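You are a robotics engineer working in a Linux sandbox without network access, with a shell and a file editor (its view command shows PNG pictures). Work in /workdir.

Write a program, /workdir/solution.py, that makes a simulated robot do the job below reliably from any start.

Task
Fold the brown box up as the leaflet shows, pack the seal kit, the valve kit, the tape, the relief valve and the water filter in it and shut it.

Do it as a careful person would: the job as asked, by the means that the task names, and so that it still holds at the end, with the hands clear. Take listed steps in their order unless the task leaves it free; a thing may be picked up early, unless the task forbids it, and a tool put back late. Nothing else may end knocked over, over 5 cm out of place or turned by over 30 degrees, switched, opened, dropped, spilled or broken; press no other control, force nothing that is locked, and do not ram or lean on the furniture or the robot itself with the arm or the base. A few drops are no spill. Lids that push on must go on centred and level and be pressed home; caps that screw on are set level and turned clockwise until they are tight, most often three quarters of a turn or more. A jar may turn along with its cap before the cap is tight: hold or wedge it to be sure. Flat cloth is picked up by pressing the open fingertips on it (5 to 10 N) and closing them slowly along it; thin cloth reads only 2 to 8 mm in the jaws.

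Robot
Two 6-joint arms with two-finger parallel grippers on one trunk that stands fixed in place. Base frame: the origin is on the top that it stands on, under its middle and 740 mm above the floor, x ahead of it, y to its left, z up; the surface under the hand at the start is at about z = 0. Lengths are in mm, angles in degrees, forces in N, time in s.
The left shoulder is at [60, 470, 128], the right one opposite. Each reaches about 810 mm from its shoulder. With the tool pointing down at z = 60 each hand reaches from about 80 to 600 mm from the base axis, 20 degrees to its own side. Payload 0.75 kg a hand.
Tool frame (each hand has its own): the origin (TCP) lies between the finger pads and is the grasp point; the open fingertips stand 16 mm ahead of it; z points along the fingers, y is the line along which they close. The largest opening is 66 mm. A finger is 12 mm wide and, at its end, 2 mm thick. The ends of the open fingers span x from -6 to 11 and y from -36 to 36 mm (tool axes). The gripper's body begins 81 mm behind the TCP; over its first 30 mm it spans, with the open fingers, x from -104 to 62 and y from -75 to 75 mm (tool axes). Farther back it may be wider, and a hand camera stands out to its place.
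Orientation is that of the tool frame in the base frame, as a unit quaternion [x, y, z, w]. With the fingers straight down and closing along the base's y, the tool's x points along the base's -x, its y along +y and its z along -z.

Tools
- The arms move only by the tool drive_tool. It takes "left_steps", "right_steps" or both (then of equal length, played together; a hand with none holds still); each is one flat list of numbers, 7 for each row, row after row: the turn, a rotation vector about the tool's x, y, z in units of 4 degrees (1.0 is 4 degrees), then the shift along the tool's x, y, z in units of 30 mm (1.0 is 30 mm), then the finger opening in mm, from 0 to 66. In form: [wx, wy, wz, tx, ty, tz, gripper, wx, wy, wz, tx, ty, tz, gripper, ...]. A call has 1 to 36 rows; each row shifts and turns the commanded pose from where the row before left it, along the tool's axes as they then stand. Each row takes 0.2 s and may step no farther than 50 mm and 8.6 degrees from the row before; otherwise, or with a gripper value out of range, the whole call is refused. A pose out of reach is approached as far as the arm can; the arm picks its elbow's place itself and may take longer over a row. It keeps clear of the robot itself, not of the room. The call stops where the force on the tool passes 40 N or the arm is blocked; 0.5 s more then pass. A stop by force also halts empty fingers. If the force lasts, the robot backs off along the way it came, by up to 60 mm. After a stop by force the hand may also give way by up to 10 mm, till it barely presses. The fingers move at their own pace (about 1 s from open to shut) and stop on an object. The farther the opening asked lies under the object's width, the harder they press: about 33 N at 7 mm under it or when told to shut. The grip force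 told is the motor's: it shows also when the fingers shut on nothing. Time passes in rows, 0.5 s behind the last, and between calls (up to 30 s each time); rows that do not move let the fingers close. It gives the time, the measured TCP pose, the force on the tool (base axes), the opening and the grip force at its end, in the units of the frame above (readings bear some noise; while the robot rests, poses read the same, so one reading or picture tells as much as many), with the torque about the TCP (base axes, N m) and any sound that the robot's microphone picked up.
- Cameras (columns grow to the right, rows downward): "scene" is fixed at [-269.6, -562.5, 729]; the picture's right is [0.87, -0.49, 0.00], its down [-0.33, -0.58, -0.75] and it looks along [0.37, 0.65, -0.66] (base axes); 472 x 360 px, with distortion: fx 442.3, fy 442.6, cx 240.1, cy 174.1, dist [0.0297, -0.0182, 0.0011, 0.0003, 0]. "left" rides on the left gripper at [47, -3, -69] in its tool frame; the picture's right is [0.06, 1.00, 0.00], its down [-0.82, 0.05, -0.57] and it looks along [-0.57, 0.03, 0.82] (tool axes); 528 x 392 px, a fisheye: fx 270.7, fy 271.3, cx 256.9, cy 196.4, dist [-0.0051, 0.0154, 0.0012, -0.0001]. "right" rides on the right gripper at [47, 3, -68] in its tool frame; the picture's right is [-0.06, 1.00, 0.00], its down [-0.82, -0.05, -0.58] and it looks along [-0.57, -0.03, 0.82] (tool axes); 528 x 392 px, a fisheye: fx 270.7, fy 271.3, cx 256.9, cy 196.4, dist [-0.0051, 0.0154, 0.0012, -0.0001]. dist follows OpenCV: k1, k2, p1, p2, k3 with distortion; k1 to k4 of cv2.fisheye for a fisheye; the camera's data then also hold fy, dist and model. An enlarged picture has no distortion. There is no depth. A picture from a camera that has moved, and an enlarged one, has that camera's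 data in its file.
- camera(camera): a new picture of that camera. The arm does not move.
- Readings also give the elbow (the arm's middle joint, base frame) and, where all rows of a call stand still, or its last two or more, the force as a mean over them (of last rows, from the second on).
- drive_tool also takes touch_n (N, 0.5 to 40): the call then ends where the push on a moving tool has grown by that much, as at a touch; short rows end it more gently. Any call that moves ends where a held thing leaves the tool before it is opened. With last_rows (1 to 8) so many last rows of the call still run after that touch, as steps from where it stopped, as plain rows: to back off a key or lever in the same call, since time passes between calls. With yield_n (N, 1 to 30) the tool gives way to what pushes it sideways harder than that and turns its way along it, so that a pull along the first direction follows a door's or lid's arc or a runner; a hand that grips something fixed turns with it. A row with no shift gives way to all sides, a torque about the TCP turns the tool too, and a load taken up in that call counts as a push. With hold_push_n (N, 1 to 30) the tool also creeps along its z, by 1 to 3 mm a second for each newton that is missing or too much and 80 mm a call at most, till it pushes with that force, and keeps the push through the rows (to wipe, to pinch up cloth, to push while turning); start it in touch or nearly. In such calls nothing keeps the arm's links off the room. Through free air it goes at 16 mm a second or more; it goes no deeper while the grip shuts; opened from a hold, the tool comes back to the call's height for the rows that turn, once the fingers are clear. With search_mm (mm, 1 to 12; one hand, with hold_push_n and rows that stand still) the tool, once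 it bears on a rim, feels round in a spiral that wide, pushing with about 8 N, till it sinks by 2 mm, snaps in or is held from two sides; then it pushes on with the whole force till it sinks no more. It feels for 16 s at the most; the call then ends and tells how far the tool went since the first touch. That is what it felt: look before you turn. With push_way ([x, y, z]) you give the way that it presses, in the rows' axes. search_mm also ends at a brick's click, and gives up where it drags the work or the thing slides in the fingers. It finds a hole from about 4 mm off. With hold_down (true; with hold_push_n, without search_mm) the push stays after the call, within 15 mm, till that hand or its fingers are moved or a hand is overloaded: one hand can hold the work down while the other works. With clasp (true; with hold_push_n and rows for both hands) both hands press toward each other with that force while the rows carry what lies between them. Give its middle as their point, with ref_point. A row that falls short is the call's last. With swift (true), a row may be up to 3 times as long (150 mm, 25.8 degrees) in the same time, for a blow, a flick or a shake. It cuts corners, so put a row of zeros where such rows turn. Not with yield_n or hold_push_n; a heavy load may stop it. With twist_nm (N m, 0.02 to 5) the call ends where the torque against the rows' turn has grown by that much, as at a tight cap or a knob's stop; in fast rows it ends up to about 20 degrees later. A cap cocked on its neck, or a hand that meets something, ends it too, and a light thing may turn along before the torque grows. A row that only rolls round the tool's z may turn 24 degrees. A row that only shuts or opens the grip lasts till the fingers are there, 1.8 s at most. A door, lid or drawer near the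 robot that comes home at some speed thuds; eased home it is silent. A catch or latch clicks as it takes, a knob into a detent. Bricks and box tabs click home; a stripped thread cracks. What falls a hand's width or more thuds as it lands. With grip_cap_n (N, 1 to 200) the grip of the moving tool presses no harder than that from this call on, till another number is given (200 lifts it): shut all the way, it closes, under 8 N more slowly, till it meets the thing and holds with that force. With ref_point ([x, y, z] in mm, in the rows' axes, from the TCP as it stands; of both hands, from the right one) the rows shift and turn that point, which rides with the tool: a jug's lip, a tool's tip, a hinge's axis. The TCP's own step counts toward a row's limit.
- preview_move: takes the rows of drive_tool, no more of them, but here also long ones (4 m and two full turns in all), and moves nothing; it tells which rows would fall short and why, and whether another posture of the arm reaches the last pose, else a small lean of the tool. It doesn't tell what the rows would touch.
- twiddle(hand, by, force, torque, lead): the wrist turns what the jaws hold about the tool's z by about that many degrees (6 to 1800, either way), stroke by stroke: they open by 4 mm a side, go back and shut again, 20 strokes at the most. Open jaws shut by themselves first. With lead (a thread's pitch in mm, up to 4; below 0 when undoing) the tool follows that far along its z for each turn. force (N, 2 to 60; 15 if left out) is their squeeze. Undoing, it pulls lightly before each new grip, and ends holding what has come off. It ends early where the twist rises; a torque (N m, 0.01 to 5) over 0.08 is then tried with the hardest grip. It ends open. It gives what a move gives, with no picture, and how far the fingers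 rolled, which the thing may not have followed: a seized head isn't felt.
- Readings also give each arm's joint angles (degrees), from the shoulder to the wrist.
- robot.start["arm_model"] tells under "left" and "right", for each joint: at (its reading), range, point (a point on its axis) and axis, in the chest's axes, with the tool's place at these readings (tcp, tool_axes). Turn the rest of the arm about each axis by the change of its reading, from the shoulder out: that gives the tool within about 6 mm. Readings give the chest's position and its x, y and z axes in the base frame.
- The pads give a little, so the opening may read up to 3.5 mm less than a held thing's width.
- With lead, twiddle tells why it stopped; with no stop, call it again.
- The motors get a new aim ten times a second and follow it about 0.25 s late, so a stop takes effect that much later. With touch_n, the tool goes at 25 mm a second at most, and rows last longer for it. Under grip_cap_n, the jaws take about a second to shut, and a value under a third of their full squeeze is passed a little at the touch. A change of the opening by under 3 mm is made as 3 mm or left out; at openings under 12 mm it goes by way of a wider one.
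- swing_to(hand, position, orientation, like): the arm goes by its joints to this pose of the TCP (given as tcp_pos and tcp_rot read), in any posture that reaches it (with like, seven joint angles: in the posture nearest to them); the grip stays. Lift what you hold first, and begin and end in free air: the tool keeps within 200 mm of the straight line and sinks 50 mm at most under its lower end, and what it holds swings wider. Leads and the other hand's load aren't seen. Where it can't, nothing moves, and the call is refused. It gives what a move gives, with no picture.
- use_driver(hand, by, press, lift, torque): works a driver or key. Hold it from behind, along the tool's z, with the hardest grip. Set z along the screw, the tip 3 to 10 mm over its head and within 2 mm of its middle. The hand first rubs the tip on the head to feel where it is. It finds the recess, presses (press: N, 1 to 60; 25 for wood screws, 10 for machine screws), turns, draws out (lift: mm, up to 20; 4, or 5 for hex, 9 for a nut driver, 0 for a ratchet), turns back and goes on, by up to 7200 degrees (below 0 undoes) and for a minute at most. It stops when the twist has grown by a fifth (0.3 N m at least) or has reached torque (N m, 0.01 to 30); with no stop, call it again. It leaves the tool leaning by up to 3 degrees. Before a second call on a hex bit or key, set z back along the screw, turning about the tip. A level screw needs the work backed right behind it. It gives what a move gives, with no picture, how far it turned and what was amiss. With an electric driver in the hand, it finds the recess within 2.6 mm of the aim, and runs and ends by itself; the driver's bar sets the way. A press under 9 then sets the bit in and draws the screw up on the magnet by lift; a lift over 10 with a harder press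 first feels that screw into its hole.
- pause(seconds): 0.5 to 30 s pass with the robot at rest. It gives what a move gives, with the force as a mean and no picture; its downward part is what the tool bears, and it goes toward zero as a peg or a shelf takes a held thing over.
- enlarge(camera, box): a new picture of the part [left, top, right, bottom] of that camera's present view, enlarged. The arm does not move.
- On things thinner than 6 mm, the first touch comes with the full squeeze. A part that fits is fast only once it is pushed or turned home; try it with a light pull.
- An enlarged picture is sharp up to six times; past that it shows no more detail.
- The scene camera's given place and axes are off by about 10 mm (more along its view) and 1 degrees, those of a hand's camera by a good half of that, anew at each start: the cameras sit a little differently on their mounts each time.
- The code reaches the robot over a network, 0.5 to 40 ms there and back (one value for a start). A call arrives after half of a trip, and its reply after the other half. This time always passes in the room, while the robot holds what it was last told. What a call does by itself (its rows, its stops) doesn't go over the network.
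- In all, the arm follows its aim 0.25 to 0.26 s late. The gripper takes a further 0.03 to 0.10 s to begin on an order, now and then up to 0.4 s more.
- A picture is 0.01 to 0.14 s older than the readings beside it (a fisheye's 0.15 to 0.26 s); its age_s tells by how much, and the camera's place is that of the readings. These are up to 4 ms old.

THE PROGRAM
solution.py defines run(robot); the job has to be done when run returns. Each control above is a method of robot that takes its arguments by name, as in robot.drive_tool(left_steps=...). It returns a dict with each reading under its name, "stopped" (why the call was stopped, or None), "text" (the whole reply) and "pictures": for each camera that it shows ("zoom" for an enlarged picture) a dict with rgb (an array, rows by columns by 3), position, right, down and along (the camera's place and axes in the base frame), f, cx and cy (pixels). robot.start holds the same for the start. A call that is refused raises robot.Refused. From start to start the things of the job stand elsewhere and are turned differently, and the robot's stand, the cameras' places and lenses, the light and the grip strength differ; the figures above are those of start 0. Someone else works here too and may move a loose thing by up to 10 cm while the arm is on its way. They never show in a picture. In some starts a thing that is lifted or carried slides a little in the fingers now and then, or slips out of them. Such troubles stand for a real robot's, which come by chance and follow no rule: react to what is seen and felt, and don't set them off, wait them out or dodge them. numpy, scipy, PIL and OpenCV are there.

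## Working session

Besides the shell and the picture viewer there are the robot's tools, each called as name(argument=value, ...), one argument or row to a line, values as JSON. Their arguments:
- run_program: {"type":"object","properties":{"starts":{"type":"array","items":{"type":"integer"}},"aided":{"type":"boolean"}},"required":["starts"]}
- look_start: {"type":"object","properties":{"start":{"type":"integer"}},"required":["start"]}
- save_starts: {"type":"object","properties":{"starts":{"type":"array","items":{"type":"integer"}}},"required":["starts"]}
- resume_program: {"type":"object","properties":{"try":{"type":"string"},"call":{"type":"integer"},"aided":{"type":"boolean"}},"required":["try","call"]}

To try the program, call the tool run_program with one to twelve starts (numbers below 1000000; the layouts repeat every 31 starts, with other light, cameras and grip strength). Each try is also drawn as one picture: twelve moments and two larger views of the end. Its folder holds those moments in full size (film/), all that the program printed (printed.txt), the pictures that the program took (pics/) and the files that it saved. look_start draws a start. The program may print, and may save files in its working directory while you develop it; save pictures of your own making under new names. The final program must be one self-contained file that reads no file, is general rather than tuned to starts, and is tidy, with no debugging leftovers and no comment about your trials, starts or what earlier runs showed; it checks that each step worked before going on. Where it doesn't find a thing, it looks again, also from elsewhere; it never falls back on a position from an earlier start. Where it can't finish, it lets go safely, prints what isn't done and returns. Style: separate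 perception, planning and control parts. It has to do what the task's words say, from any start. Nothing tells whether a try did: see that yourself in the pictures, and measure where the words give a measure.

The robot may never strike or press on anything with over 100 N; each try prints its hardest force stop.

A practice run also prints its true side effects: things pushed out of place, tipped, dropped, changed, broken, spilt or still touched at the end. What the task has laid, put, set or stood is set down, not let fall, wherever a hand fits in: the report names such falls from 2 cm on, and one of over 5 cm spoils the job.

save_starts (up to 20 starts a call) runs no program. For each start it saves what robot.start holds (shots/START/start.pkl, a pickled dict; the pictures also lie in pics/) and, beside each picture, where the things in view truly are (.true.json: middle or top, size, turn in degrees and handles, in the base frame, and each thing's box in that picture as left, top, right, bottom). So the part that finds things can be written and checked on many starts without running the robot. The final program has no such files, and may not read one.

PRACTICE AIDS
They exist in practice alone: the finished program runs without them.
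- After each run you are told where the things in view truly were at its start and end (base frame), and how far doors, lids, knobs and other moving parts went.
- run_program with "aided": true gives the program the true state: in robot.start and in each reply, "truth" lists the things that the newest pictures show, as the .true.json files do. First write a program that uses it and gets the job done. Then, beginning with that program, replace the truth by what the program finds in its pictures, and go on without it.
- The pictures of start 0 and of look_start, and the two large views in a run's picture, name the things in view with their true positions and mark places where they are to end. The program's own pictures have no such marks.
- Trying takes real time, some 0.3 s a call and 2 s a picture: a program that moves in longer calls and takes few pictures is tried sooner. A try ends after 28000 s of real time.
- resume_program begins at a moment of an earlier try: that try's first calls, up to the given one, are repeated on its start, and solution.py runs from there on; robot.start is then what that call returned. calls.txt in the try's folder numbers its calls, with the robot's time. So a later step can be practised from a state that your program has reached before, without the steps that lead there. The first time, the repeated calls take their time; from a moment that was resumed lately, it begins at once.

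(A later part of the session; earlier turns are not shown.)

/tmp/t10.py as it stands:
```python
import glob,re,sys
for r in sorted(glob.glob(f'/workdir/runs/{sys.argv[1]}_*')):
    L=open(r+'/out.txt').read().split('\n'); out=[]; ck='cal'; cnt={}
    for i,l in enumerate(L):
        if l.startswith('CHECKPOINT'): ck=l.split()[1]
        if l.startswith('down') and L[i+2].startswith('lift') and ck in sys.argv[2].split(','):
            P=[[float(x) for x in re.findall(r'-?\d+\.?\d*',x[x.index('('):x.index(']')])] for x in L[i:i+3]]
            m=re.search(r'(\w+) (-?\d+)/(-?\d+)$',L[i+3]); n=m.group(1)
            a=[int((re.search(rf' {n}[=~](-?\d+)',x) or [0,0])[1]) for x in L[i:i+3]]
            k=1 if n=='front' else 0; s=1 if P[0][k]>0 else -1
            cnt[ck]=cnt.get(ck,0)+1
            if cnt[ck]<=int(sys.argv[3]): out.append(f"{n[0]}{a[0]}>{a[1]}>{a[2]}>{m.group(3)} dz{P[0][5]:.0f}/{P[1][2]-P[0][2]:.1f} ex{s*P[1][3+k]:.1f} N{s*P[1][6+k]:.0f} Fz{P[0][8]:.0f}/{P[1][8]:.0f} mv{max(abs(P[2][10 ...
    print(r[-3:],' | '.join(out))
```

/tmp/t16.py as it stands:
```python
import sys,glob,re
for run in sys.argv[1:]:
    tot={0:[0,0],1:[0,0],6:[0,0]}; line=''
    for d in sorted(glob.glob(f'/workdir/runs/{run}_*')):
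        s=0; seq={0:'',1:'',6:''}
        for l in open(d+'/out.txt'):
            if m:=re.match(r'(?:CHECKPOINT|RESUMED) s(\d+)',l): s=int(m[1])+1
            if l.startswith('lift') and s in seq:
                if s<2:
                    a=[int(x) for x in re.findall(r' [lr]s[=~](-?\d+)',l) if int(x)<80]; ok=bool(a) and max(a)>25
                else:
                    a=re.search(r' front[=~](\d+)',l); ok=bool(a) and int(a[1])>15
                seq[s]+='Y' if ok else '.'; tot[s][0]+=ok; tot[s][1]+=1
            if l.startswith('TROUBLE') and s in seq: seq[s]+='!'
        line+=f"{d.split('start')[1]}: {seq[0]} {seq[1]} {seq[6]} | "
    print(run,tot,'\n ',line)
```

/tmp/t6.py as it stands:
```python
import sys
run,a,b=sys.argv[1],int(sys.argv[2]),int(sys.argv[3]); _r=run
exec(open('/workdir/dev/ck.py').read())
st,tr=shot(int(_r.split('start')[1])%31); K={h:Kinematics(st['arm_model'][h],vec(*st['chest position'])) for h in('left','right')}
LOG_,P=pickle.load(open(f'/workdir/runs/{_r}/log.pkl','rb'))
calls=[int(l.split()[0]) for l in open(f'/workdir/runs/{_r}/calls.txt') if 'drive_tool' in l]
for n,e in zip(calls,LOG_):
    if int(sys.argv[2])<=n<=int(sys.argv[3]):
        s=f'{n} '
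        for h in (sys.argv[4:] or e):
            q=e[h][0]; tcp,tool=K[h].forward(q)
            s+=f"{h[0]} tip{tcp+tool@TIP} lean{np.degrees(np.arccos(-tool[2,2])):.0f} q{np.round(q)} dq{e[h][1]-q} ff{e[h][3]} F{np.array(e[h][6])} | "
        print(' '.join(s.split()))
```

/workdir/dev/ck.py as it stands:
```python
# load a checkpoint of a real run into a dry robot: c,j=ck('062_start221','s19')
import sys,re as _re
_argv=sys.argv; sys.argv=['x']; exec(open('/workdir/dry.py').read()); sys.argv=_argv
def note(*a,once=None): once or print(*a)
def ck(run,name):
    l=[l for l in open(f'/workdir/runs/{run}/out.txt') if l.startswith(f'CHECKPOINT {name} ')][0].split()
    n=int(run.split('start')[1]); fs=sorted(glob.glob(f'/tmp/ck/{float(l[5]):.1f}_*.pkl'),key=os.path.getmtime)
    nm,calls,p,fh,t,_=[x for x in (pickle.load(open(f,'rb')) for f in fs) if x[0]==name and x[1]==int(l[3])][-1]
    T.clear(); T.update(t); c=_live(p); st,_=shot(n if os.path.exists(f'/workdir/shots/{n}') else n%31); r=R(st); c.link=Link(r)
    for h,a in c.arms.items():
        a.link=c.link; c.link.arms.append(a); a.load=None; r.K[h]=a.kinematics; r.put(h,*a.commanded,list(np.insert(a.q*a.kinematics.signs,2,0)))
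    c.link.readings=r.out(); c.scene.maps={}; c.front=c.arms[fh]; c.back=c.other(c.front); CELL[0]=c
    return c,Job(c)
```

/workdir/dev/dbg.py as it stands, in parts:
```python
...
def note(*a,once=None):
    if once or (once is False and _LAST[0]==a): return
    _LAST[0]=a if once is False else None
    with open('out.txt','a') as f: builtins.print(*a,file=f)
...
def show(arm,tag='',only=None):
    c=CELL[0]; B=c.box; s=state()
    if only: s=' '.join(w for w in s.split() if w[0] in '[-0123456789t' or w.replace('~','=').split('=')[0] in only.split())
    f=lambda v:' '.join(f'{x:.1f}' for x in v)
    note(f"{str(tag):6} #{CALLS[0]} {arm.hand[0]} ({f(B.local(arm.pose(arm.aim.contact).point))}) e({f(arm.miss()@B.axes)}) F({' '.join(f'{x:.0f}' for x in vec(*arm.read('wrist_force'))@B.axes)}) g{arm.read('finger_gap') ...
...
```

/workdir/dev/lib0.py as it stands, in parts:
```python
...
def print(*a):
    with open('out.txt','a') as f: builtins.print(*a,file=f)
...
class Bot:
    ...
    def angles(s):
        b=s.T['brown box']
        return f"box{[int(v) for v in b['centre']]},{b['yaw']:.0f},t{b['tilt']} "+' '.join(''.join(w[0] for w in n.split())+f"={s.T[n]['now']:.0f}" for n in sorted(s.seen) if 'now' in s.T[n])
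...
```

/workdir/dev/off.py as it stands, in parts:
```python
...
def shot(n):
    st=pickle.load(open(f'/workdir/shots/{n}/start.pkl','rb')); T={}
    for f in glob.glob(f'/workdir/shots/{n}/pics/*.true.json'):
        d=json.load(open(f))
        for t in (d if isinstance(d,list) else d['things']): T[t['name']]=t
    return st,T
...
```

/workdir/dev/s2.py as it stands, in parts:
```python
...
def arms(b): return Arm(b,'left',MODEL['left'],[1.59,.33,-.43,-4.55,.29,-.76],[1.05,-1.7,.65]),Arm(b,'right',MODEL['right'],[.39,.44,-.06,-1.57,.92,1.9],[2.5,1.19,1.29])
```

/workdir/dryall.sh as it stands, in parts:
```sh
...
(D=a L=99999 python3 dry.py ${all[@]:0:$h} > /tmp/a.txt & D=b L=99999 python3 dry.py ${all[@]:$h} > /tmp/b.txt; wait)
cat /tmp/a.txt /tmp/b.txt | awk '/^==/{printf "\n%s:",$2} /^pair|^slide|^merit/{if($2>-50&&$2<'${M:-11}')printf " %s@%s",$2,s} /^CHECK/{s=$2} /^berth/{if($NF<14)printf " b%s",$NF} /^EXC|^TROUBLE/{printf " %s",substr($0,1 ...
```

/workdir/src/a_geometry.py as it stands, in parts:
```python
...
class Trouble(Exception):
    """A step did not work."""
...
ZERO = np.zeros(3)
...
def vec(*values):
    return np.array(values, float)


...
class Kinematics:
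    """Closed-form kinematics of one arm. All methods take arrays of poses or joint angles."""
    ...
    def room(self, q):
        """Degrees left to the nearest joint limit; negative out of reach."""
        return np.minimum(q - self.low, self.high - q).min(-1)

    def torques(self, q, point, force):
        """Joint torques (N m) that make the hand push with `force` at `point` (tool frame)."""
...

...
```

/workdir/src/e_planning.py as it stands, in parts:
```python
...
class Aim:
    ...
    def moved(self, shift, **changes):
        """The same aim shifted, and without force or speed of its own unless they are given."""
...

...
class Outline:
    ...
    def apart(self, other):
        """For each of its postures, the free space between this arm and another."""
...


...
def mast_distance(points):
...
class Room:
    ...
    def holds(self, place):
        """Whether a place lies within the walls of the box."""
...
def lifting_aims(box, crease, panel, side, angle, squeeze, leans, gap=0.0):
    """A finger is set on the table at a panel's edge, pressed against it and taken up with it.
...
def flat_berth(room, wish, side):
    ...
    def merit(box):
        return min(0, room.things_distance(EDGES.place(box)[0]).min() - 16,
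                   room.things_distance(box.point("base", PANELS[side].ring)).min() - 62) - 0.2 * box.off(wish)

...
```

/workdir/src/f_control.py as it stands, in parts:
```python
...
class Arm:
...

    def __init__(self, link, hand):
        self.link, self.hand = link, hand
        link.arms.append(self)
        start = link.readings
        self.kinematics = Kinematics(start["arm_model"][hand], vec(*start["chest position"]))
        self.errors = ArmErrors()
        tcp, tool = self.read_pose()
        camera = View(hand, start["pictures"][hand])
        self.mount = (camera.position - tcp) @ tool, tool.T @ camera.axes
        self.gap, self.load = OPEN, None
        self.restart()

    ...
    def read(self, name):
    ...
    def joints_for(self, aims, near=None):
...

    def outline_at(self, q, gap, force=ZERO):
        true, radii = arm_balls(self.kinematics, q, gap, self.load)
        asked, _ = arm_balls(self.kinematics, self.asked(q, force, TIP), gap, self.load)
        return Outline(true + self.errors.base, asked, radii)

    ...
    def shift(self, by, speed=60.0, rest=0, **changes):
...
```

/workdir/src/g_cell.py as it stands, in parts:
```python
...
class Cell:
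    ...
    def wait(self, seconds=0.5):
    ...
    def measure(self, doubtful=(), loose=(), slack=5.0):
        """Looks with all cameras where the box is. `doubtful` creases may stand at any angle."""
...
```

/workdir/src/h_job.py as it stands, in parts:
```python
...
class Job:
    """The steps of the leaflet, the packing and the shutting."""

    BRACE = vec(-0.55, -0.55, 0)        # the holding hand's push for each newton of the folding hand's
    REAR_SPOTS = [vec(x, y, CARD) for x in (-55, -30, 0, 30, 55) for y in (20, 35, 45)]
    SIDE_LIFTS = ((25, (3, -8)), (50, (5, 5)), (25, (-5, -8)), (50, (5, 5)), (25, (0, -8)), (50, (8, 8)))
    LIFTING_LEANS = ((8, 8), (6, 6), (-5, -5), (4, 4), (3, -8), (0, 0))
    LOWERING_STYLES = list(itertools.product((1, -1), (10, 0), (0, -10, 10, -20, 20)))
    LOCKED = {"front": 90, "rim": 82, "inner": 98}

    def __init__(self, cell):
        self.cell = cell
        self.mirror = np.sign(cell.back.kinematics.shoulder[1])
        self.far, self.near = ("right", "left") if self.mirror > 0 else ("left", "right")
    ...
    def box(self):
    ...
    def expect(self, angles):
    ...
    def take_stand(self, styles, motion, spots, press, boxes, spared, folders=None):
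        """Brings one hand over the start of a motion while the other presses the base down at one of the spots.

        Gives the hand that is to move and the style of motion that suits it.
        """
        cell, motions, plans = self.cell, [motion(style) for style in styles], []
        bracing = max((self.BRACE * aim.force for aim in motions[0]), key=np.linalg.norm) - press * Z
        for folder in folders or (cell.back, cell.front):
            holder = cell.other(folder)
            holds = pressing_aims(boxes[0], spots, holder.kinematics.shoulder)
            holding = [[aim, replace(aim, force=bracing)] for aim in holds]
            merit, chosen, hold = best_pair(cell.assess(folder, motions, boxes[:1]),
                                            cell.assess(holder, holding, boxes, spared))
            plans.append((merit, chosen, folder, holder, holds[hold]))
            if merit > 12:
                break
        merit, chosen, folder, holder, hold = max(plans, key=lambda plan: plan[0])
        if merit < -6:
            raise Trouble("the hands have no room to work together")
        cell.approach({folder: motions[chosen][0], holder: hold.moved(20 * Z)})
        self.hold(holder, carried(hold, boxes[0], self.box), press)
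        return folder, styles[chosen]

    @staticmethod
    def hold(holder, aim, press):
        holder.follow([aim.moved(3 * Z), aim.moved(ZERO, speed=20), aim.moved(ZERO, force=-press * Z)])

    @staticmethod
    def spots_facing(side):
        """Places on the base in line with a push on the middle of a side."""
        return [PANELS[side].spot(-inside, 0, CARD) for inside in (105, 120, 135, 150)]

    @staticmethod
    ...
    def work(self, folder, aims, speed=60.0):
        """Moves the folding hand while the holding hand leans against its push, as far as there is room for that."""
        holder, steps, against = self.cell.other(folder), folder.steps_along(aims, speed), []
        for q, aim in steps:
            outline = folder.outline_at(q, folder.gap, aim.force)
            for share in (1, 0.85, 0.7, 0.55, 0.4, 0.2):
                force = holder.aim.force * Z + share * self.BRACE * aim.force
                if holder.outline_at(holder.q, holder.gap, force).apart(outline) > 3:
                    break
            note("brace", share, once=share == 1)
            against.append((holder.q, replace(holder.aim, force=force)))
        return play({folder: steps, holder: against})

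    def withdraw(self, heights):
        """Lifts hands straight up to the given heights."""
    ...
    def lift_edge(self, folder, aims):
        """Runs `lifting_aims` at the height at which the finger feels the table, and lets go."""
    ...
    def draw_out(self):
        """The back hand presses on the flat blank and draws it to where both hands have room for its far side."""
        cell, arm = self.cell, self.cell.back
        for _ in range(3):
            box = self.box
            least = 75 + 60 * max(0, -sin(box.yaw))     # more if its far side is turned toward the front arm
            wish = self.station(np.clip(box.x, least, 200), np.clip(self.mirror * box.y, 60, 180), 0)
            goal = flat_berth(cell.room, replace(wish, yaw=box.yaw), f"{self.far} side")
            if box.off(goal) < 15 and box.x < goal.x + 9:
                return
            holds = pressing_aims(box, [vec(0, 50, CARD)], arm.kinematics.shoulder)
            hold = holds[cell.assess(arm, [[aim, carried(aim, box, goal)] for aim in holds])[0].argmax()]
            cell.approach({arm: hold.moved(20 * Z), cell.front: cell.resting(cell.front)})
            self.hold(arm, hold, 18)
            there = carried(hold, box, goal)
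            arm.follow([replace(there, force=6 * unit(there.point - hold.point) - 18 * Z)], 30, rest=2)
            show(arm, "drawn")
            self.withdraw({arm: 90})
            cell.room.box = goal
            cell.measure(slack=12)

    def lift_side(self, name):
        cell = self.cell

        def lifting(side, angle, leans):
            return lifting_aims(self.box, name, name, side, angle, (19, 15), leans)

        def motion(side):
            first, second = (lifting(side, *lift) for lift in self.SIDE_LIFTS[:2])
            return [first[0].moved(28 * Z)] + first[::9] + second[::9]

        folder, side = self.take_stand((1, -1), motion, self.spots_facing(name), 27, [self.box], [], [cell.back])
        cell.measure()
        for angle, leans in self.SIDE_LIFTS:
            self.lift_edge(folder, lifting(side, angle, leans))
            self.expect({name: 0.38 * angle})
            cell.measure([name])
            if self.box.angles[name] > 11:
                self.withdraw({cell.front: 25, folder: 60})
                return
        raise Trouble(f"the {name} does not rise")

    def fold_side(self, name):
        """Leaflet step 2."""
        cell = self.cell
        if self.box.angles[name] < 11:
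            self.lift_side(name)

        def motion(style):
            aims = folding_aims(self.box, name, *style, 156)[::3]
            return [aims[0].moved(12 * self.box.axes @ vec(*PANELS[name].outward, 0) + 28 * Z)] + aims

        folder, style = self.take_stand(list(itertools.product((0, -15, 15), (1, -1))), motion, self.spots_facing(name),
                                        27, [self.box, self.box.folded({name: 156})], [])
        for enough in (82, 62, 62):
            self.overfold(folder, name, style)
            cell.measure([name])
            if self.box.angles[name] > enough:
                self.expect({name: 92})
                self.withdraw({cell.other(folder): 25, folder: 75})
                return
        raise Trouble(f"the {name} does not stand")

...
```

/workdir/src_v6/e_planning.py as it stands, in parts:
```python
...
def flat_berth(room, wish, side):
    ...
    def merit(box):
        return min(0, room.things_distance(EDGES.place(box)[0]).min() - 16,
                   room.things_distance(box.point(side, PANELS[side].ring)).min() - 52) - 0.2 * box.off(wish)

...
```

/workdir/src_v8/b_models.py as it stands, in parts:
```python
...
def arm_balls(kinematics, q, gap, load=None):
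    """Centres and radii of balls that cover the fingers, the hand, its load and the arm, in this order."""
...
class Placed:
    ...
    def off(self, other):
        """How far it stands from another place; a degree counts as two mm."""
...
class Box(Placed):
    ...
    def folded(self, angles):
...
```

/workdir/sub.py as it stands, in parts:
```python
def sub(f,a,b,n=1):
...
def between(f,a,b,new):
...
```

```bash
cd /workdir; for n in 335 429 433; do echo "# $n"; grep -E "^X|^  !|^TROUBLE" runs/072_start$n/out.txt | cut -c1-150; done; python3 /tmp/t16.py 072; python3 /tmp/t10.py 072 cal,s0 8 | sed -E 's/ dz[^|]*N/ N/g; s/ Fz[^|]*//g'
```

```text
# 335
X (8, 8) v15 sq19 N14 push dz0.0 a0.0 | dz9.8 a10.8 slip -0.3 | dz11.2 slip -0.1
X (3, -8) v15 sq19 N17 push dz0.1 a0.0 | dz11.4 a12.3 slip -0.1 | dz11.5 slip -0.1
X (3, -8) v60 sq19 N17 push dz0.0 a0.0 | dz10.8 a11.6 slip -0.1 | dz11.0 slip -0.1
X (-5, -5) v15 sq19 N15 push dz0.1 a0.0 | dz10.8 a11.4 slip 0.1 | dz11.4 slip 0.1
X (-2, -22) v15 sq19 N17 push dz0.2 a0.0 | dz10.5 a11.2 slip 0.0 | dz10.9 slip 0.0
X (-10, -10) v15 sq19 N14 push dz0.5 a-0.0 | dz10.5 a11.0 slip 0.2 | dz11.2 slip 0.3
X (0, 0) v15 sq19 N16 push dz0.1 a-0.0 | dz11.1 a11.8 slip 0.0 | dz11.7 slip 0.1
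X (0, 0) v15 sq12 N12 push dz0.0 a0.0 | dz11.4 a10.1 slip 1.9 | dz13.3 slip 13.3
X (0, 0) v4 sq19 N14 push dz-0.1 a0.1 | dz11.6 a12.4 slip 0.0 | dz12.0 slip -0.1
X (8, 8) v15 sq19 N12 push dz1.2 a2.3 | dz12.7 a15.0 slip -1.3 | dz13.1 slip -1.4
X (3, -8) v15 sq19 N15 push dz1.2 a3.2 | dz12.7 a16.0 slip -2.1 | dz13.2 slip -2.2
X (3, -8) v60 sq19 N15 push dz0.1 a4.9 | dz11.8 a17.8 slip -4.7 | dz12.5 slip -4.7
X (-5, -5) v15 sq19 N13 push dz1.7 a7.2 | dz13.4 a20.3 slip -5.3 | dz13.9 slip -5.4
X (-2, -22) v15 sq19 N16 push dz2.2 a9.5 | dz13.4 a21.6 slip -6.5 | dz13.7 slip -6.6
X (-10, -10) v15 sq19 N13 push dz1.4 a9.5 | dz12.8 a22.5 slip -7.9 | dz13.4 slip -7.8
X (0, 0) v15 sq19 N14 push dz1.9 a10.0 | dz13.4 a23.4 slip -8.0 | dz13.9 slip -8.0
X (0, 0) v15 sq12 N8 push dz0.8 a11.7 | dz12.2 a25.0 slip -10.6 | dz13.1 slip -10.3
X (0, 0) v4 sq19 N13 push dz2.4 a14.7 | dz13.7 a27.8 slip -11.5 | dz14.2 slip -11.5
# 429
X (8, 8) v15 sq19 N13 push dz-0.1 a0.0 | dz10.5 a11.6 slip -0.3 | dz11.8 slip -0.2
X (3, -8) v15 sq19 N20 push dz0.2 a0.0 | dz10.6 a11.7 slip -0.4 | dz10.7 slip -0.4
X (3, -8) v60 sq19 N19 push dz0.0 a0.6 | dz10.6 a12.3 slip -0.9 | dz10.7 slip -0.8
X (-5, -5) v15 sq19 N12 push dz-0.1 a-0.0 | dz8.7 a9.4 slip -0.1 | dz9.4 slip -0.2
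X (-2, -22) v15 sq19 N14 push dz-0.3 a0.1 | dz7.3 a7.5 slip 0.3 | dz7.5 slip 0.3
X (-10, -10) v15 sq19 N12 push dz-0.2 a0.3 | dz9.0 a9.6 slip -0.0 | dz9.7 slip 0.1
X (0, 0) v15 sq19 N13 push dz-0.1 a0.0 | dz9.4 a10.2 slip -0.2 | dz10.2 slip -0.2
X (0, 0) v15 sq12 N10 push dz0.0 a0.0 | dz9.9 a10.7 slip -0.2 | dz11.2 slip 11.2
X (0, 0) v4 sq19 N12 push dz0.0 a-0.0 | dz8.6 a9.2 slip -0.1 | dz9.4 slip -0.0
TROUBLE #189 the right side does not rise | lift_side < _xls < fold_side < _xfs [43 167 -8] 
X (8, 8) v15 sq19 N14 push dz0.2 a0.4 | dz11.5 a12.5 slip -0.2 | dz12.2 slip -0.1
X (3, -8) v15 sq19 N16 push dz0.3 a0.1 | dz10.7 a11.5 slip -0.1 | dz10.8 slip -0.1
X (3, -8) v60 sq19 N15 push dz0.3 a0.0 | dz10.6 a11.7 slip -0.3 | dz10.9 slip -0.2
X (-5, -5) v15 sq19 N13 push dz0.4 a0.0 | dz10.5 a11.2 slip 0.1 | dz11.1 slip 0.1
X (-2, -22) v15 sq19 N15 push dz0.3 a0.1 | dz11.0 a11.8 slip -0.1 | dz11.2 slip 0.1
X (-10, -10) v15 sq19 N14 push dz0.3 a0.0 | dz10.4 a11.1 slip 0.0 | dz10.9 slip -0.0
X (0, 0) v15 sq19 N14 push dz0.2 a0.0 | dz11.3 a11.9 slip 0.1 | dz12.0 slip -0.0
X (0, 0) v15 sq12 N1 push dz0.1 a0.0 | dz11.1 a0.1 slip 11.0 | dz12.2 slip 12.1
X (0, 0) v4 sq19 N13 push dz0.2 a0.1 | dz12.0 a12.9 slip -0.0 | dz12.4 slip 0.0
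TROUBLE #428 the left side does not rise | lift_side < _xls < fold_side < _xfs [158 217 3] rs=82 rbe=-35 rfe=-34
TROUBLE #496 the left side does not rise | lift_side < fold_side < _xfs [153 218 4] rs=82 rbe=-34 rfe=-33
TROUBLE #566 the left side does not rise | lift_side < fold_side < _xfs [150 219 5] rs=82 rbe=-33 rfe=-33
# 433
X (8, 8) v15 sq19 N4 push dz-0.1 a0.2 | dz14.4 a0.1 slip 14.3 | dz14.5 slip 14.4
X (3, -8) v15 sq19 N19 push dz0.1 a0.2 | dz11.0 a12.5 slip -0.7 | dz11.1 slip -0.6
X (3, -8) v60 sq19 N19 push dz-0.2 a0.0 | dz11.1 a12.5 slip -0.6 | dz11.4 slip -0.6
X (-5, -5) v15 sq19 N11 push dz0.7 a-0.0 | dz9.7 a9.7 slip 0.6 | dz10.6 slip 10.6
X (-2, -22) v15 sq19 N14 push dz0.6 a0.0 | dz8.2 a8.3 slip 0.4 | dz8.3 slip 0.4
X (-10, -10) v15 sq19 N1 push dz0.8 a-0.0 | dz9.0 a0.2 slip 8.8 | dz9.4 slip 9.2
X (0, 0) v15 sq19 N12 push dz0.3 a-0.0 | dz9.4 a9.8 slip 0.2 | dz10.1 slip 0.2
X (0, 0) v15 sq12 N9 push dz-0.2 a0.0 | dz10.7 a9.7 slip 1.6 | dz11.4 slip 11.4
X (0, 0) v4 sq19 N12 push dz-0.1 a-0.0 | dz10.1 a10.7 slip 0.1 | dz10.9 slip 0.1
  ! ["right hand out of reach, approached as far as the arm can: row 6 (row 6: the arm would meet the robot's body; short by 5.0 mm and 1.0 degrees)",
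  ! ["right hand out of reach, approached as far as the arm can: row 1 (row 1: the arm would meet the robot's body; short by 9.0 mm and 1.0 degrees)"]
TROUBLE #132 a move fell short | play < play < follow < hold < take_stand < _dts < lift_side < _xls < fold_side < _xfs [54 174 -9] rbe=1
X (8, 8) v15 sq19 N3 push dz0.2 a0.6 | dz12.2 a0.1 slip 12.1 | dz13.0 slip 12.9
X (3, -8) v15 sq19 N15 push dz0.6 a1.1 | dz10.4 a11.7 slip -0.6 | dz10.9 slip -0.7
X (3, -8) v60 sq19 N15 push dz-0.1 a0.0 | dz11.6 a13.0 slip -0.6 | dz12.0 slip -0.6
X (-5, -5) v15 sq19 N13 push dz-0.2 a0.1 | dz11.2 a12.3 slip -0.3 | dz11.9 slip -0.2
X (-2, -22) v15 sq19 N15 push dz-0.2 a0.0 | dz10.8 a12.0 slip -0.4 | dz11.1 slip -0.4
X (-10, -10) v15 sq19 N14 push dz-0.1 a0.1 | dz10.8 a12.1 slip -0.5 | dz11.5 slip -0.3
X (0, 0) v15 sq19 N13 push dz0.8 a0.6 | dz11.7 a12.6 slip -0.1 | dz13.0 slip 13.0
X (0, 0) v15 sq12 N0 push dz-0.2 a0.0 | dz12.2 a0.0 slip 12.2 | dz13.0 slip 13.0
X (0, 0) v4 sq19 N15 push dz0.4 a0.6 | dz11.8 a12.6 slip 0.0 | dz12.3 slip 0.2
TROUBLE #373 the left side does not rise | lift_side < _xls < fold_side < _xfs [157 221 2] rs=83 rbe=-38 rfe=-36
072 {0: [3, 12], 1: [3, 29], 6: [0, 0]} 
  328: !!!!!   | 335: .Y Y  | 429: ......!.Y ......!......!......!.Y  | 433: !.Y ......!.Y  | 
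328 
335 r0>0>1>1 N15| r1>2>57>25 N17| l13>15>40>16 N18
429 r0>1>0>0 N20| r0>0>2>2 N18| r2>2>52>22 N16| l0>1>0>0 N16| l0>0>0>0 N14| l0>0>0>0 N14| l0>0>0>0 N15| l0>0>0>0 N13| l0>1>0>0 N14| l0>1>0>0 N16| l0>1>0>0 N16
433 l0>0>0>0 N15| l0>0>0>0 N16| l0>1>0>0 N17| l0>0>0>0 N15| l0>0>0>0 N16| l0>0>0>0 N15| l0>1>3>3 N16| l3>6>52>22 N17
```

```bash
cd /workdir && awk '/TROUBLE #428/,/TROUBLE #496/' runs/072_start429/out.txt | grep -E "^(down|push|lift)" | sed -E 's/ (lbe|rbe|lfe|rfe|rs)[=~]-?[0-9]+//g' | head -9; python3 /tmp/t6.py 072_start429 444 470 right | sed -E 's/ q\[[^]]*\]//' | cut -c1-150; echo; python3 /tmp/t6.py 072_start429 60 190 right | awk 'NR%8<=1' | sed -E 's/ q\[[^]]*\]//' | cut -c1-150 | head -16;  grep -E "^meas" runs/072_start429/out.txt | head -3; grep -n "moment\|Panel(" src/b_models.py | cut -c1-170
```

```text
down   #449 l (-165.8 0.3 -4.2) e(-0.0 0.3 0.3) F(-0 -1 11) g0 [163 217 4]
push   #450 l (-158.7 -0.8 -3.9) e(0.7 -0.8 0.3) F(-16 -5 -3) g0 [163 216 4] ls=1
lift   #451 l (-140.0 -2.8 22.7) e(15.4 -2.8 -0.2) F(-0 -0 -5) g0 [155 216 4]
down   #457 l (-169.1 -0.5 10.6) e(-1.1 -0.5 0.7) F(2 3 14) g0 [155 217 4]
push   #458 l (-155.4 -1.6 11.7) e(3.7 -1.6 1.1) F(-16 -7 -1) g0 [155 217 4] ls=1
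lift   #459 l (-129.1 0.6 41.7) e(12.7 0.6 -0.3) F(-1 -0 -4) g0 [155 217 4]
down   #465 l (-167.4 1.3 5.2) e(-0.7 1.3 -0.3) F(0 -1 13) g0 [155 217 4]
push   #466 l (-156.1 -0.4 5.4) e(3.6 -0.4 0.3) F(-13 -2 -0) g0 [155 217 4]
lift   #467 l (-142.0 -4.0 22.9) e(13.4 -4.0 0.5) F(-1 -0 -3) g0 [155 217 4]
444 r tip[204.6 229.6 15.4] lean38 dq[ 0.5 2.9 -1.5 -1.2 2.6 0.4] ff[ 0. 0. -27.] F[ 3.8 11.5 15.4] |
449 r tip[204.6 229.3 15.3] lean38 dq[ 0.5 2.8 -1.4 -1.2 2.4 0.3] ff[ 0. 0. -27.] F[ 2.9 9.9 15.2] |
450 r tip[202.2 228.6 15.8] lean38 dq[ 5.2 3. -1.4 -0.3 2.9 0.3] ff[-10.4 -0.6 -27. ] F[ 8.5 -0.3 15.5] |
451 r tip[192.4 228.5 15.5] lean37 dq[ 3.5 3.2 -1.5 -0.4 2.2 0.6] ff[ -8.4 -0.5 -27. ] F[ 6.3 -1.7 17. ] |
452 r tip[192.4 228.3 15.1] lean37 dq[-0.4 3. -1.5 -1.3 1.3 0.9] ff[ -0. -0. -27.] F[-2.7 -5.5 17.3] |
457 r tip[192.5 228.4 15.1] lean37 dq[-0.4 2.9 -1.4 -1.3 1.2 0.8] ff[ -0. -0. -27.] F[-2.6 -5.2 18.7] |
458 r tip[192.1 228.9 15.6] lean37 dq[ 4.4 3. -1.2 -0.2 2.2 0.6] ff[-10.4 -0.7 -27. ] F[10.6 5. 18.4] |
459 r tip[191.6 228.7 15.3] lean37 dq[ 2.8 3. -1.3 -0.5 1.9 0.6] ff[ -7. -0.4 -27. ] F[ 6.6 1.9 17.6] |
460 r tip[191.8 228.9 14.9] lean37 dq[-0.4 2.5 -0.4 -1. 0.6 0.7] ff[ -0. -0. -27.] F[ 1. 2.4 20.7] |
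465 r tip[191.8 229. 15. ] lean37 dq[-0.4 2.7 -0.9 -1.2 1. 0.8] ff[ -0. -0. -27.] F[-0.4 1.4 18.8] |
466 r tip[191.5 229.5 15.6] lean37 dq[ 4.4 2.9 -0.9 -0.3 2.1 0.6] ff[-10.4 -0.7 -27. ] F[ 9.1 4.5 17.7] |
467 r tip[190.9 229.4 15.5] lean37 dq[ 3.4 2.6 -0.4 -0.4 1.5 0.5] ff[ -8.4 -0.5 -27. ] F[ 3.8 -8.9 16.4] |
468 r tip[190.9 228.9 15.4] lean37 dq[-0.5 2.7 -0.9 -1.1 0.9 0.6] ff[ -0. -0. -27.] F[ -4. -11.2 18.1] |

60 r tip[ 36.7 170.6 14.4] lean37 dq[-4.2 1.8 1.1 -1.2 1.8 0.4] ff[ 10.4 -1.7 -27. ] F[-9.5 1.3 16.4] |
77 r tip[ 35.2 170. 14.9] lean36 dq[-1.7 1.8 1.3 -0.2 1.1 -0.4] ff[ 4.1 -0.7 -27. ] F[-4.9 2.8 17.2] |
78 r tip[ 33.5 169.7 14.6] lean36 dq[-3.2 1.9 1.1 -0.7 1.4 -0.3] ff[ 7.3 -1.2 -27. ] F[-7.7 1.4 18.9] |
95 r tip[ 27. 169.2 14.8] lean36 dq[-1.4 1.9 1.1 -1. 1. 0.5] ff[ 2.1 -0.3 -27. ] F[-4.8 1.3 19.4] |
96 r tip[ 24.6 168.6 14.9] lean36 dq[-1.6 1.9 1.1 -1.2 0.9 0.8] ff[ 2.1 -0.3 -27. ] F[-4.9 -1.1 19.3] |
113 r tip[ 23.3 168.2 14.3] lean36 dq[-3.3 1.9 1.1 -1. 1. 0.4] ff[ 5.6 -0.8 -27. ] F[-6.9 -2.1 20. ] |
114 r tip[ 23.3 168.2 14.2] lean36 dq[-3.8 1.8 1.3 -0.6 0.7 -0.1] ff[ 6.7 -1. -27. ] F[-7.4 -5.8 18.1] |
127 r tip[ 27. 171.8 15.3] lean37 dq[-0.6 -0.4 -0.5 -0.2 -0.3 -0.1] ff[0. 0. 0.] F[-1.5 -2.8 4.4] |
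128 r tip[ 27.1 171.9 15.3] lean37 dq[-0.6 -0.4 -0.4 0.1 -0.5 -0.4] ff[0. 0. 0.] F[-1.3 -3.8 4.1] |
143 r tip[ 26.4 173.7 15. ] lean37 dq[-2.9 1.6 1.1 -0.9 1.4 0.7] ff[ 7.2 -1. -27. ] F[-8.2 -0.5 15. ] |
144 r tip[ 26.8 173.4 14.9] lean37 dq[-2.9 1.7 1.1 -0.7 1.3 0.6] ff[ 7.1 -1. -27. ] F[-6.5 0.9 16.5] |
159 r tip[ 27.5 173. 15. ] lean37 dq[-0.6 1.8 0.9 -0.4 1.3 0.5] ff[ 2.1 -0.3 -27. ] F[-1.7 3.3 17.7] |
160 r tip[ 25.4 171.8 14.6] lean36 dq[-3.6 1.8 0.8 -0.4 1.2 0.2] ff[ 8.3 -1.2 -27. ] F[-7.6 -2.5 16.2] |
175 r tip[ 29.9 171.9 15. ] lean36 dq[-1.3 1.9 0.7 -0.4 1.2 0.3] ff[ 4.1 -0.6 -27. ] F[-2.1 1. 20.1] |
176 r tip[ 29.1 171.9 14.8] lean37 dq[-2.7 1.9 0.6 -0.3 1.4 0.3] ff[ 7.1 -1.1 -27. ] F[-4.6 -3.8 17.4] |
meas #43 t106 [-0.9 -0.4  0. ]
meas #48 t110 [-0.9  0.6 -0. ]
meas #57 t120 [-0.7  0.4 -0. ]
47:    def moment(self):
72:        "base": Panel("", (0, 0), (0, 1), whole([(106.5, -81.5), (106.5, 81.5)])),
73:        "front": Panel("base", (0, -81.5), (0, -1), whole([(108, -134.6), (108, -81.5)])),
74:        "rim": Panel("front", (0, -134.6), (0, -1), whole([(103.5, -141.5), (103.5, -134.6)])),
75:        "inner": Panel("rim", (0, -141.5), (0, -1), whole(
78:        "back": Panel("base", (0, 81.5), (0, 1), whole([(106.2, 81.5), (106.2, 134.6)])),
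79:        "lid": Panel("back", (0, 134.6), (0, 1), whole([(102.3, 134.6), (102.3, 287.7)])),
80:        "flap": Panel("lid", (0, 287.7), (0, 1), whole([(96.5, 287.7), (85, 332)])),
87:        panels[f"{name} side"] = Panel(
89:        panels[f"{name} wing"] = Panel(
92:            panels[f"{name} {end} ear"] = Panel(
```

```bash
cd /workdir && grep -E "^(pair|brace|TROUBLE|drawn)" runs/072_start433/out.txt | cut -c1-90 | head -8; echo; grep -E "^(pair|brace|TROUBLE|drawn)" runs/072_start429/out.txt | cut -c1-60 | uniq -c | head -12; python3 /tmp/t6.py 072_start433 130 133 right; cat > /tmp/t18.py <<'E'
import sys
exec(open('/workdir/dev/ck.py').read())
for run,ckn,cs in(('072_start433','cal',(131,132)),):
    c,j=ck(run,ckn)
    LOG_,P=pickle.load(open(f'/workdir/runs/{run}/log.pkl','rb'))
    calls=[int(l.split()[0]) for l in open(f'/workdir/runs/{run}/calls.txt') if 'drive_tool' in l]
    for n,e in zip(calls,LOG_):
        if n in cs:
            for q in e['right'][:2]:
                a,ra=arm_balls(c.arms['right'].kinematics,q,66); d=mast_distance(a)-ra; print(n,d.argmin(),a[d.argmin()],d.min())
# least commanded mast distance that did not trip the guard
for run in sorted(glob.glob('/workdir/runs/071_*')):
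    st,_=shot(int(run.split('start')[1])%31); K={h:Kinematics(st['arm_model'][h],vec(*st['chest position'])) for h in('left','right')}
    LOG_,P=pickle.load(open(f'{run}/log.pkl','rb')); best=(99,)
    for e in LOG_:
        for h in e:
            a,ra=arm_balls(K[h],e[h][1],30); d=mast_distance(a)-ra; best=min(best,(round(d.min(),1),int(d.argmin()),tuple(np.round(a[d.argmin()]).tolist())))
    print(run[-3:],best)
E
python3 /tmp/t18.py
```

```text
pair 5.7 15.7 16.2
brace 0.85
brace 0.85
brace 0.85
brace 0.4
brace 0.55
brace 0.7
brace 0.85

      1 pair 5.4 15.6 10.5
      3 brace 0.85
      1 brace 0.4
      1 brace 0.55
      1 brace 0.7
      1 brace 0.85
      1 brace 0.4
      1 brace 0.2
      1 brace 0.55
      1 brace 0.7
      1 brace 0.2
      1 brace 0.4
131 r tip[ 23.7 179.8 9.1] lean35 q[93. 44. 68. 3. 33. -3.] dq[ 0.7 1.8 0.7 -0.1 2.1 0.7] ff[ 0. 0. -27.] F[0.3 3.1 9.1] |
132 r tip[ 23.7 179.8 9.1] lean35 q[93. 44. 68. 3. 33. -3.] dq[ 0.7 1.8 0.7 -0.1 2.1 0.7] ff[ 0. 0. -27.] F[ 0.3 3.2 10.3] |
133 r tip[ 22.2 184.3 13.9] lean36 q[93. 44. 68. 4. 32. -3.] dq[ 0.7 -0.3 -0.4 -0.5 0.5 0.8] ff[0. 0. 0.] F[ 1.2 -7.4 -0.1] |
131 45 [ 37.9  17.5 204.6] 5.802918059368778
131 45 [ 31.6  18.1 186.4] -4.4940601965745515
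132 45 [ 37.9  17.5 204.6] 5.802918059368778
132 45 [ 31.6  18.1 186.4] -4.4940601965745515
321 (np.float64(29.1), 39, (41.0, -47.0, 212.0))
328 (np.float64(14.6), 46, (49.0, 24.0, 190.0))
331 (np.float64(12.0), 45, (47.0, 29.0, 182.0))
335 (np.float64(8.2), 36, (2.0, 78.0, 71.0))
403 (np.float64(15.0), 37, (52.0, 57.0, 36.0))
404 (np.float64(21.8), 44, (62.0, 40.0, 165.0))
411 (np.float64(11.9), 37, (43.0, 60.0, 50.0))
419 (np.float64(16.6), 32, (85.0, -19.0, 93.0))
420 (np.float64(15.4), 32, (82.0, -24.0, 92.0))
425 (np.float64(5.9), 45, (45.0, 7.0, 184.0))
429 (np.float64(17.5), 45, (56.0, 2.0, 191.0))
433 (np.float64(23.0), 45, (62.0, 9.0, 187.0))
```

```bash
cd /workdir && cp /tmp/e_full.py dev/e.py; cat > p.py <<'E'
from sub import *
f='src/h_job.py'
sub(f,'least = 75 + 60','least = 90 + 60')
sub(f,'if box.off(goal) < 15 and box.x < goal.x + 9:','if box.off(goal) < 15 and -10 < box.x - goal.x < 8:')
between(f,'    def lift_side(self','    def fold_side(','''    def lift_side(self, name):
        """Short lifts that roll with the edge start the crease; once the edge rests off the table, a long one holds."""
        cell = self.cell

        def lifting(side, angle, squeeze, leans):
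            flat = self.box.folded({name: np.clip(self.box.angles[name], 0, angle / 8)})
            push = lifting_aims(flat, name, name, side, angle, (1, 1), leans)[1]
            return lifting_aims(flat, name, name, side, angle, np.minimum(squeeze, cell.back.strength(push)), leans)

        def motion(side):
            first, second = (lifting(side, *lift) for lift in self.SIDE_LIFTS[:2])
            return [first[0].moved(28 * Z)] + first[::9] + second[::9]

        folder, side = self.take_stand((1, -1), motion, self.spots_facing(name), 30, [self.box], [], [cell.back])
        self.bear_down(cell.front, 27)
        cell.measure()
        for lift in self.SIDE_LIFTS:
            self.lift_edge(folder, lifting(side, *lift))
            self.expect({name: 0.38 * lift[0]})
            cell.measure([name])
            if lift[0] > 30 and self.box.angles[name] > 11:
                self.withdraw({cell.front: 25, folder: 60})
                return
        raise Trouble(f"the {name} does not rise")

''')
sub(f,'''    SIDE_LIFTS = ((25, (3, -8)), (50, (5, 5)), (25, (-5, -8)), (50, (5, 5)), (25, (0, -8)), (50, (8, 8)))''','''    # The angle to lift to, the squeeze on the edge at the start and at the end, and the same for the fingers' lean.
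    SIDE_LIFTS = ((25, (22, 21), (3, -8)), (48, (20, 13), (6, 2)), (25, (25, 24), (0, -9)), (48, (24, 13), (6, 0)),
                  (25, (28, 27), (3, -8)), (48, (24, 13), (8, 8)))''')
sub(f,'''    @staticmethod
    def spots_facing(side):''','''    def bear_down(self, holder, press):
        """Presses harder until the force is read: an arm that is stretched out gives more than otherwise."""
        self.cell.wait()
        lacking = np.clip(1.3 * (press - holder.read("wrist_force")[2]), 0, 14)
        holder.shift(ZERO, force=holder.aim.force - lacking * Z)
        show(holder, "bears", "x")

    @staticmethod
    def spots_facing(side):''')
sub(f,'''                force = holder.aim.force * Z + share * self.BRACE * aim.force
                if holder.outline_at(holder.q, holder.gap, force).apart(outline) > 3:
                    break
            note("brace", share, once=share == 1)
            against.append((holder.q, replace(holder.aim, force=force)))''','''                braced = replace(holder.aim, force=holder.aim.force * Z + share * self.BRACE * aim.force)
                if holder.strength(braced) >= 1 and holder.outline_at(holder.q, holder.gap, braced.force).apart(outline) > 1:
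                    break
            note("brace", share, once=share == 1)
            against.append((holder.q, braced))''')
sub(f,'for share in (1, 0.85, 0.7, 0.55, 0.4, 0.2):','for share in (1, 0.92, 0.85, 0.77, 0.7, 0.55, 0.4, 0.2):')
sub(f,'as far as there is room for that."""','as far as it has strength and room."""')
f='src/f_control.py'
sub(f,'''    def outline_at(''','''    def strength(self, aim):
        """How many times the aim's force the arm can push with."""
        waist = self.kinematics.torques(self.joints_for([aim])[0], aim.contact, aim.force)[0]
        return self.WAIST_TORQUE / max(abs(waist), 0.01)

    def outline_at(''')
sub(f,'''
    def __init__(self, link, hand):''','''    WAIST_TORQUE = 8.3                                  # N m; with much more the robot takes the arm to be blocked

    def __init__(self, link, hand):''')
sub('src/e_planning.py','.min() - 62)','.min() - 52)')
E
python3 p.py; ./mk.sh; cat > /tmp/pairs.sh <<'E'
cd /workdir; UP=1 ./dryall.sh "$@" >/dev/null; cat /tmp/a.txt /tmp/b.txt | awk '/^==/{printf "\n%s:",$2} /^pair/{if($2>-50)printf " (%d %d %d)",$2,$3,$4} /^brace/{if($2<m||!m)m=$2} /^CHECKPOINT s/{printf " b%s |",m; m=0} /^EXC|^TROUBLE/{printf " %s",substr($0,1,60)}'; echo
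E
bash /tmp/pairs.sh
```

```text
0: (1 13 13) (8 7 15) b0.92 | (13 16 12) (16 17 16) b0 |
1: (0 15 9) (12 17 11) b0.85 | (10 15 9) (15 17 14) b0 |
2: (15 16 14) (17 17 17) b0 | (10 16 9) (15 17 14) b0 |
3: (2 16 14) (12 15 12) b0 | (14 16 13) (17 17 17) b0 |
4: (2 16 16) (16 15 17) b0.92 | (10 15 9) (15 17 14) b0 |
5: (0 15 -2) (11 17 10) b0 | (10 15 9) (15 17 14) b0 |
6: (1 16 0) (16 15 15) b0 | (10 15 9) (15 17 14) b0 |
7: (1 15 16) (12 17 16) b0.92 | (10 15 9) (15 17 14) b0 |
8: (0 15 16) (12 16 13) b0.85 | (10 15 9) (15 17 14) b0 |
9: (2 15 16) (13 17 17) b0.92 | (11 15 10) (15 17 15) b0 |
10: (1 16 0) (15 17 14) b0 | (11 16 10) (15 17 15) b0 |
11: (15 16 14) (17 17 17) b0 | (10 16 9) (15 17 14) b0 |
12: (15 17 14) (17 17 17) b0 | (13 16 12) (16 17 16) b0 |
13: (2 16 16) (16 15 17) b0.92 | (10 15 9) (15 17 14) b0 |
14: (0 16 4) (9 15 8) b0.92 | (13 16 13) (17 17 17) b0 |
15: (2 15 16) (14 17 14) b0.92 | (10 15 9) (15 17 14) b0 |
16: (12 16 11) (17 17 17) b0 | (11 16 9) (15 17 14) b0 |
17: (0 10 8) (7 5 17) b0.92 | (13 15 12) (17 17 17) b0 |
18: (-6 15 9) (-6 15 9) (-6 15 9) (-6 15 9) (-6 15 9) EXC take_stand:1895 < _dts:2664 < lift_side:2001 < fold_side
19: (0 9 9) (4 2 17) b0.92 | (11 15 10) (15 15 15) b0 |
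20: (0 9 -1) (4 1 15) b0 | (12 15 11) (16 17 16) b0 |
21: (-6 15 5) (-6 15 5) (-6 15 5) (-6 15 5) (-6 15 5) EXC take_stand:1895 < _dts:2664 < lift_side:2001 < fold_side
22: (-1 15 0) (7 6 12) b0.85 | (13 15 12) (17 17 16) b0 |
23: (0 15 16) (15 17 14) b0.85 | (12 15 10) (16 17 15) b0 |
24: (1 16 15) (16 17 16) b0.92 | (12 16 11) (16 17 15) b0 |
25: (5 16 14) (14 17 14) b0 | (13 16 12) (17 17 17) b0 |
26: (0 15 16) (17 17 17) b0.85 | (10 15 9) (15 17 14) b0 |
27: (0 13 16) (7 6 11) b0.92 | (12 15 11) (16 17 15) b0 |
28: (0 16 -2) (12 15 15) b0 | (9 15 9) (14 17 14) b0 |
29: (0 16 9) (12 17 11) b0.85 | (11 16 9) (15 17 14) b0 |
30: (0 15 14) (10 8 16) b0.85 | (11 15 10) (15 15 15) b0 |
```

```bash
cd /workdir && sed -i 's/bracing = max((self.BRACE \* aim.force for aim in motions\[0\]), key=np.linalg.norm) - press \* Z/bracing = 0.75 * max((self.BRACE * aim.force for aim in motions[0]), key=np.linalg.norm) - 1.3 * press * Z/' src/h_job.py; sed -i 's/.min() - 52)/.min() - 56)/' src/e_planning.py; ./mk.sh; bash /tmp/pairs.sh 0 1 5 6 8 10 14 17 18 19 20 21 22 26 27 28 30 16
```

```text
0: (9 12 13) (9 8 16) b0.85 | (13 15 13) (16 17 16) b0 |
1: (2 15 9) (13 17 17) b0.85 | (12 15 11) (15 17 15) b0 |
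5: (1 15 10) (13 17 12) b0.85 | (12 15 11) (15 17 15) b0 |
6: (8 15 16) (17 17 17) b0.85 | (12 15 11) (15 17 15) b0 |
8: (8 15 8) (11 16 9) b0.85 | (12 15 11) (15 17 15) b0 |
10: (9 15 15) (17 17 17) b0.85 | (13 15 12) (16 17 16) b0 |
14: (4 16 2) (13 17 14) b0.92 | (14 16 13) (17 17 17) b0 |
17: (1 14 0) (7 15 13) b0.92 | (14 15 13) (17 17 17) b0 |
18: (-2 16 6) (3 12 2) b0.2 | (13 15 13) (17 17 16) b0 |
19: (6 11 5) (5 2 17) b0.85 | (12 16 11) (16 17 15) b0 |
20: (5 13 16) (7 5 17) b0.85 | (13 15 12) (16 17 16) b0 |
21: (-3 16 -1) (3 15 4) b0.2 | (14 15 13) (17 17 17) b0 |
22: (0 15 -2) (9 10 9) b0.85 | (14 15 13) (17 17 16) b0 |
26: (4 16 8) (16 15 16) b0.7 | (12 15 11) (16 17 15) b0 |
27: (0 15 -1) (10 15 14) b0.77 | (13 16 12) (16 17 16) b0 |
28: (4 15 3) (15 17 15) b0.85 | (11 15 10) (15 17 14) b0 |
30: (4 15 14) (10 8 16) b0.85 | (12 15 12) (16 17 16) b0 |
16: (15 16 14) (17 17 17) b0 | (12 16 11) (15 17 15) b0 |
```

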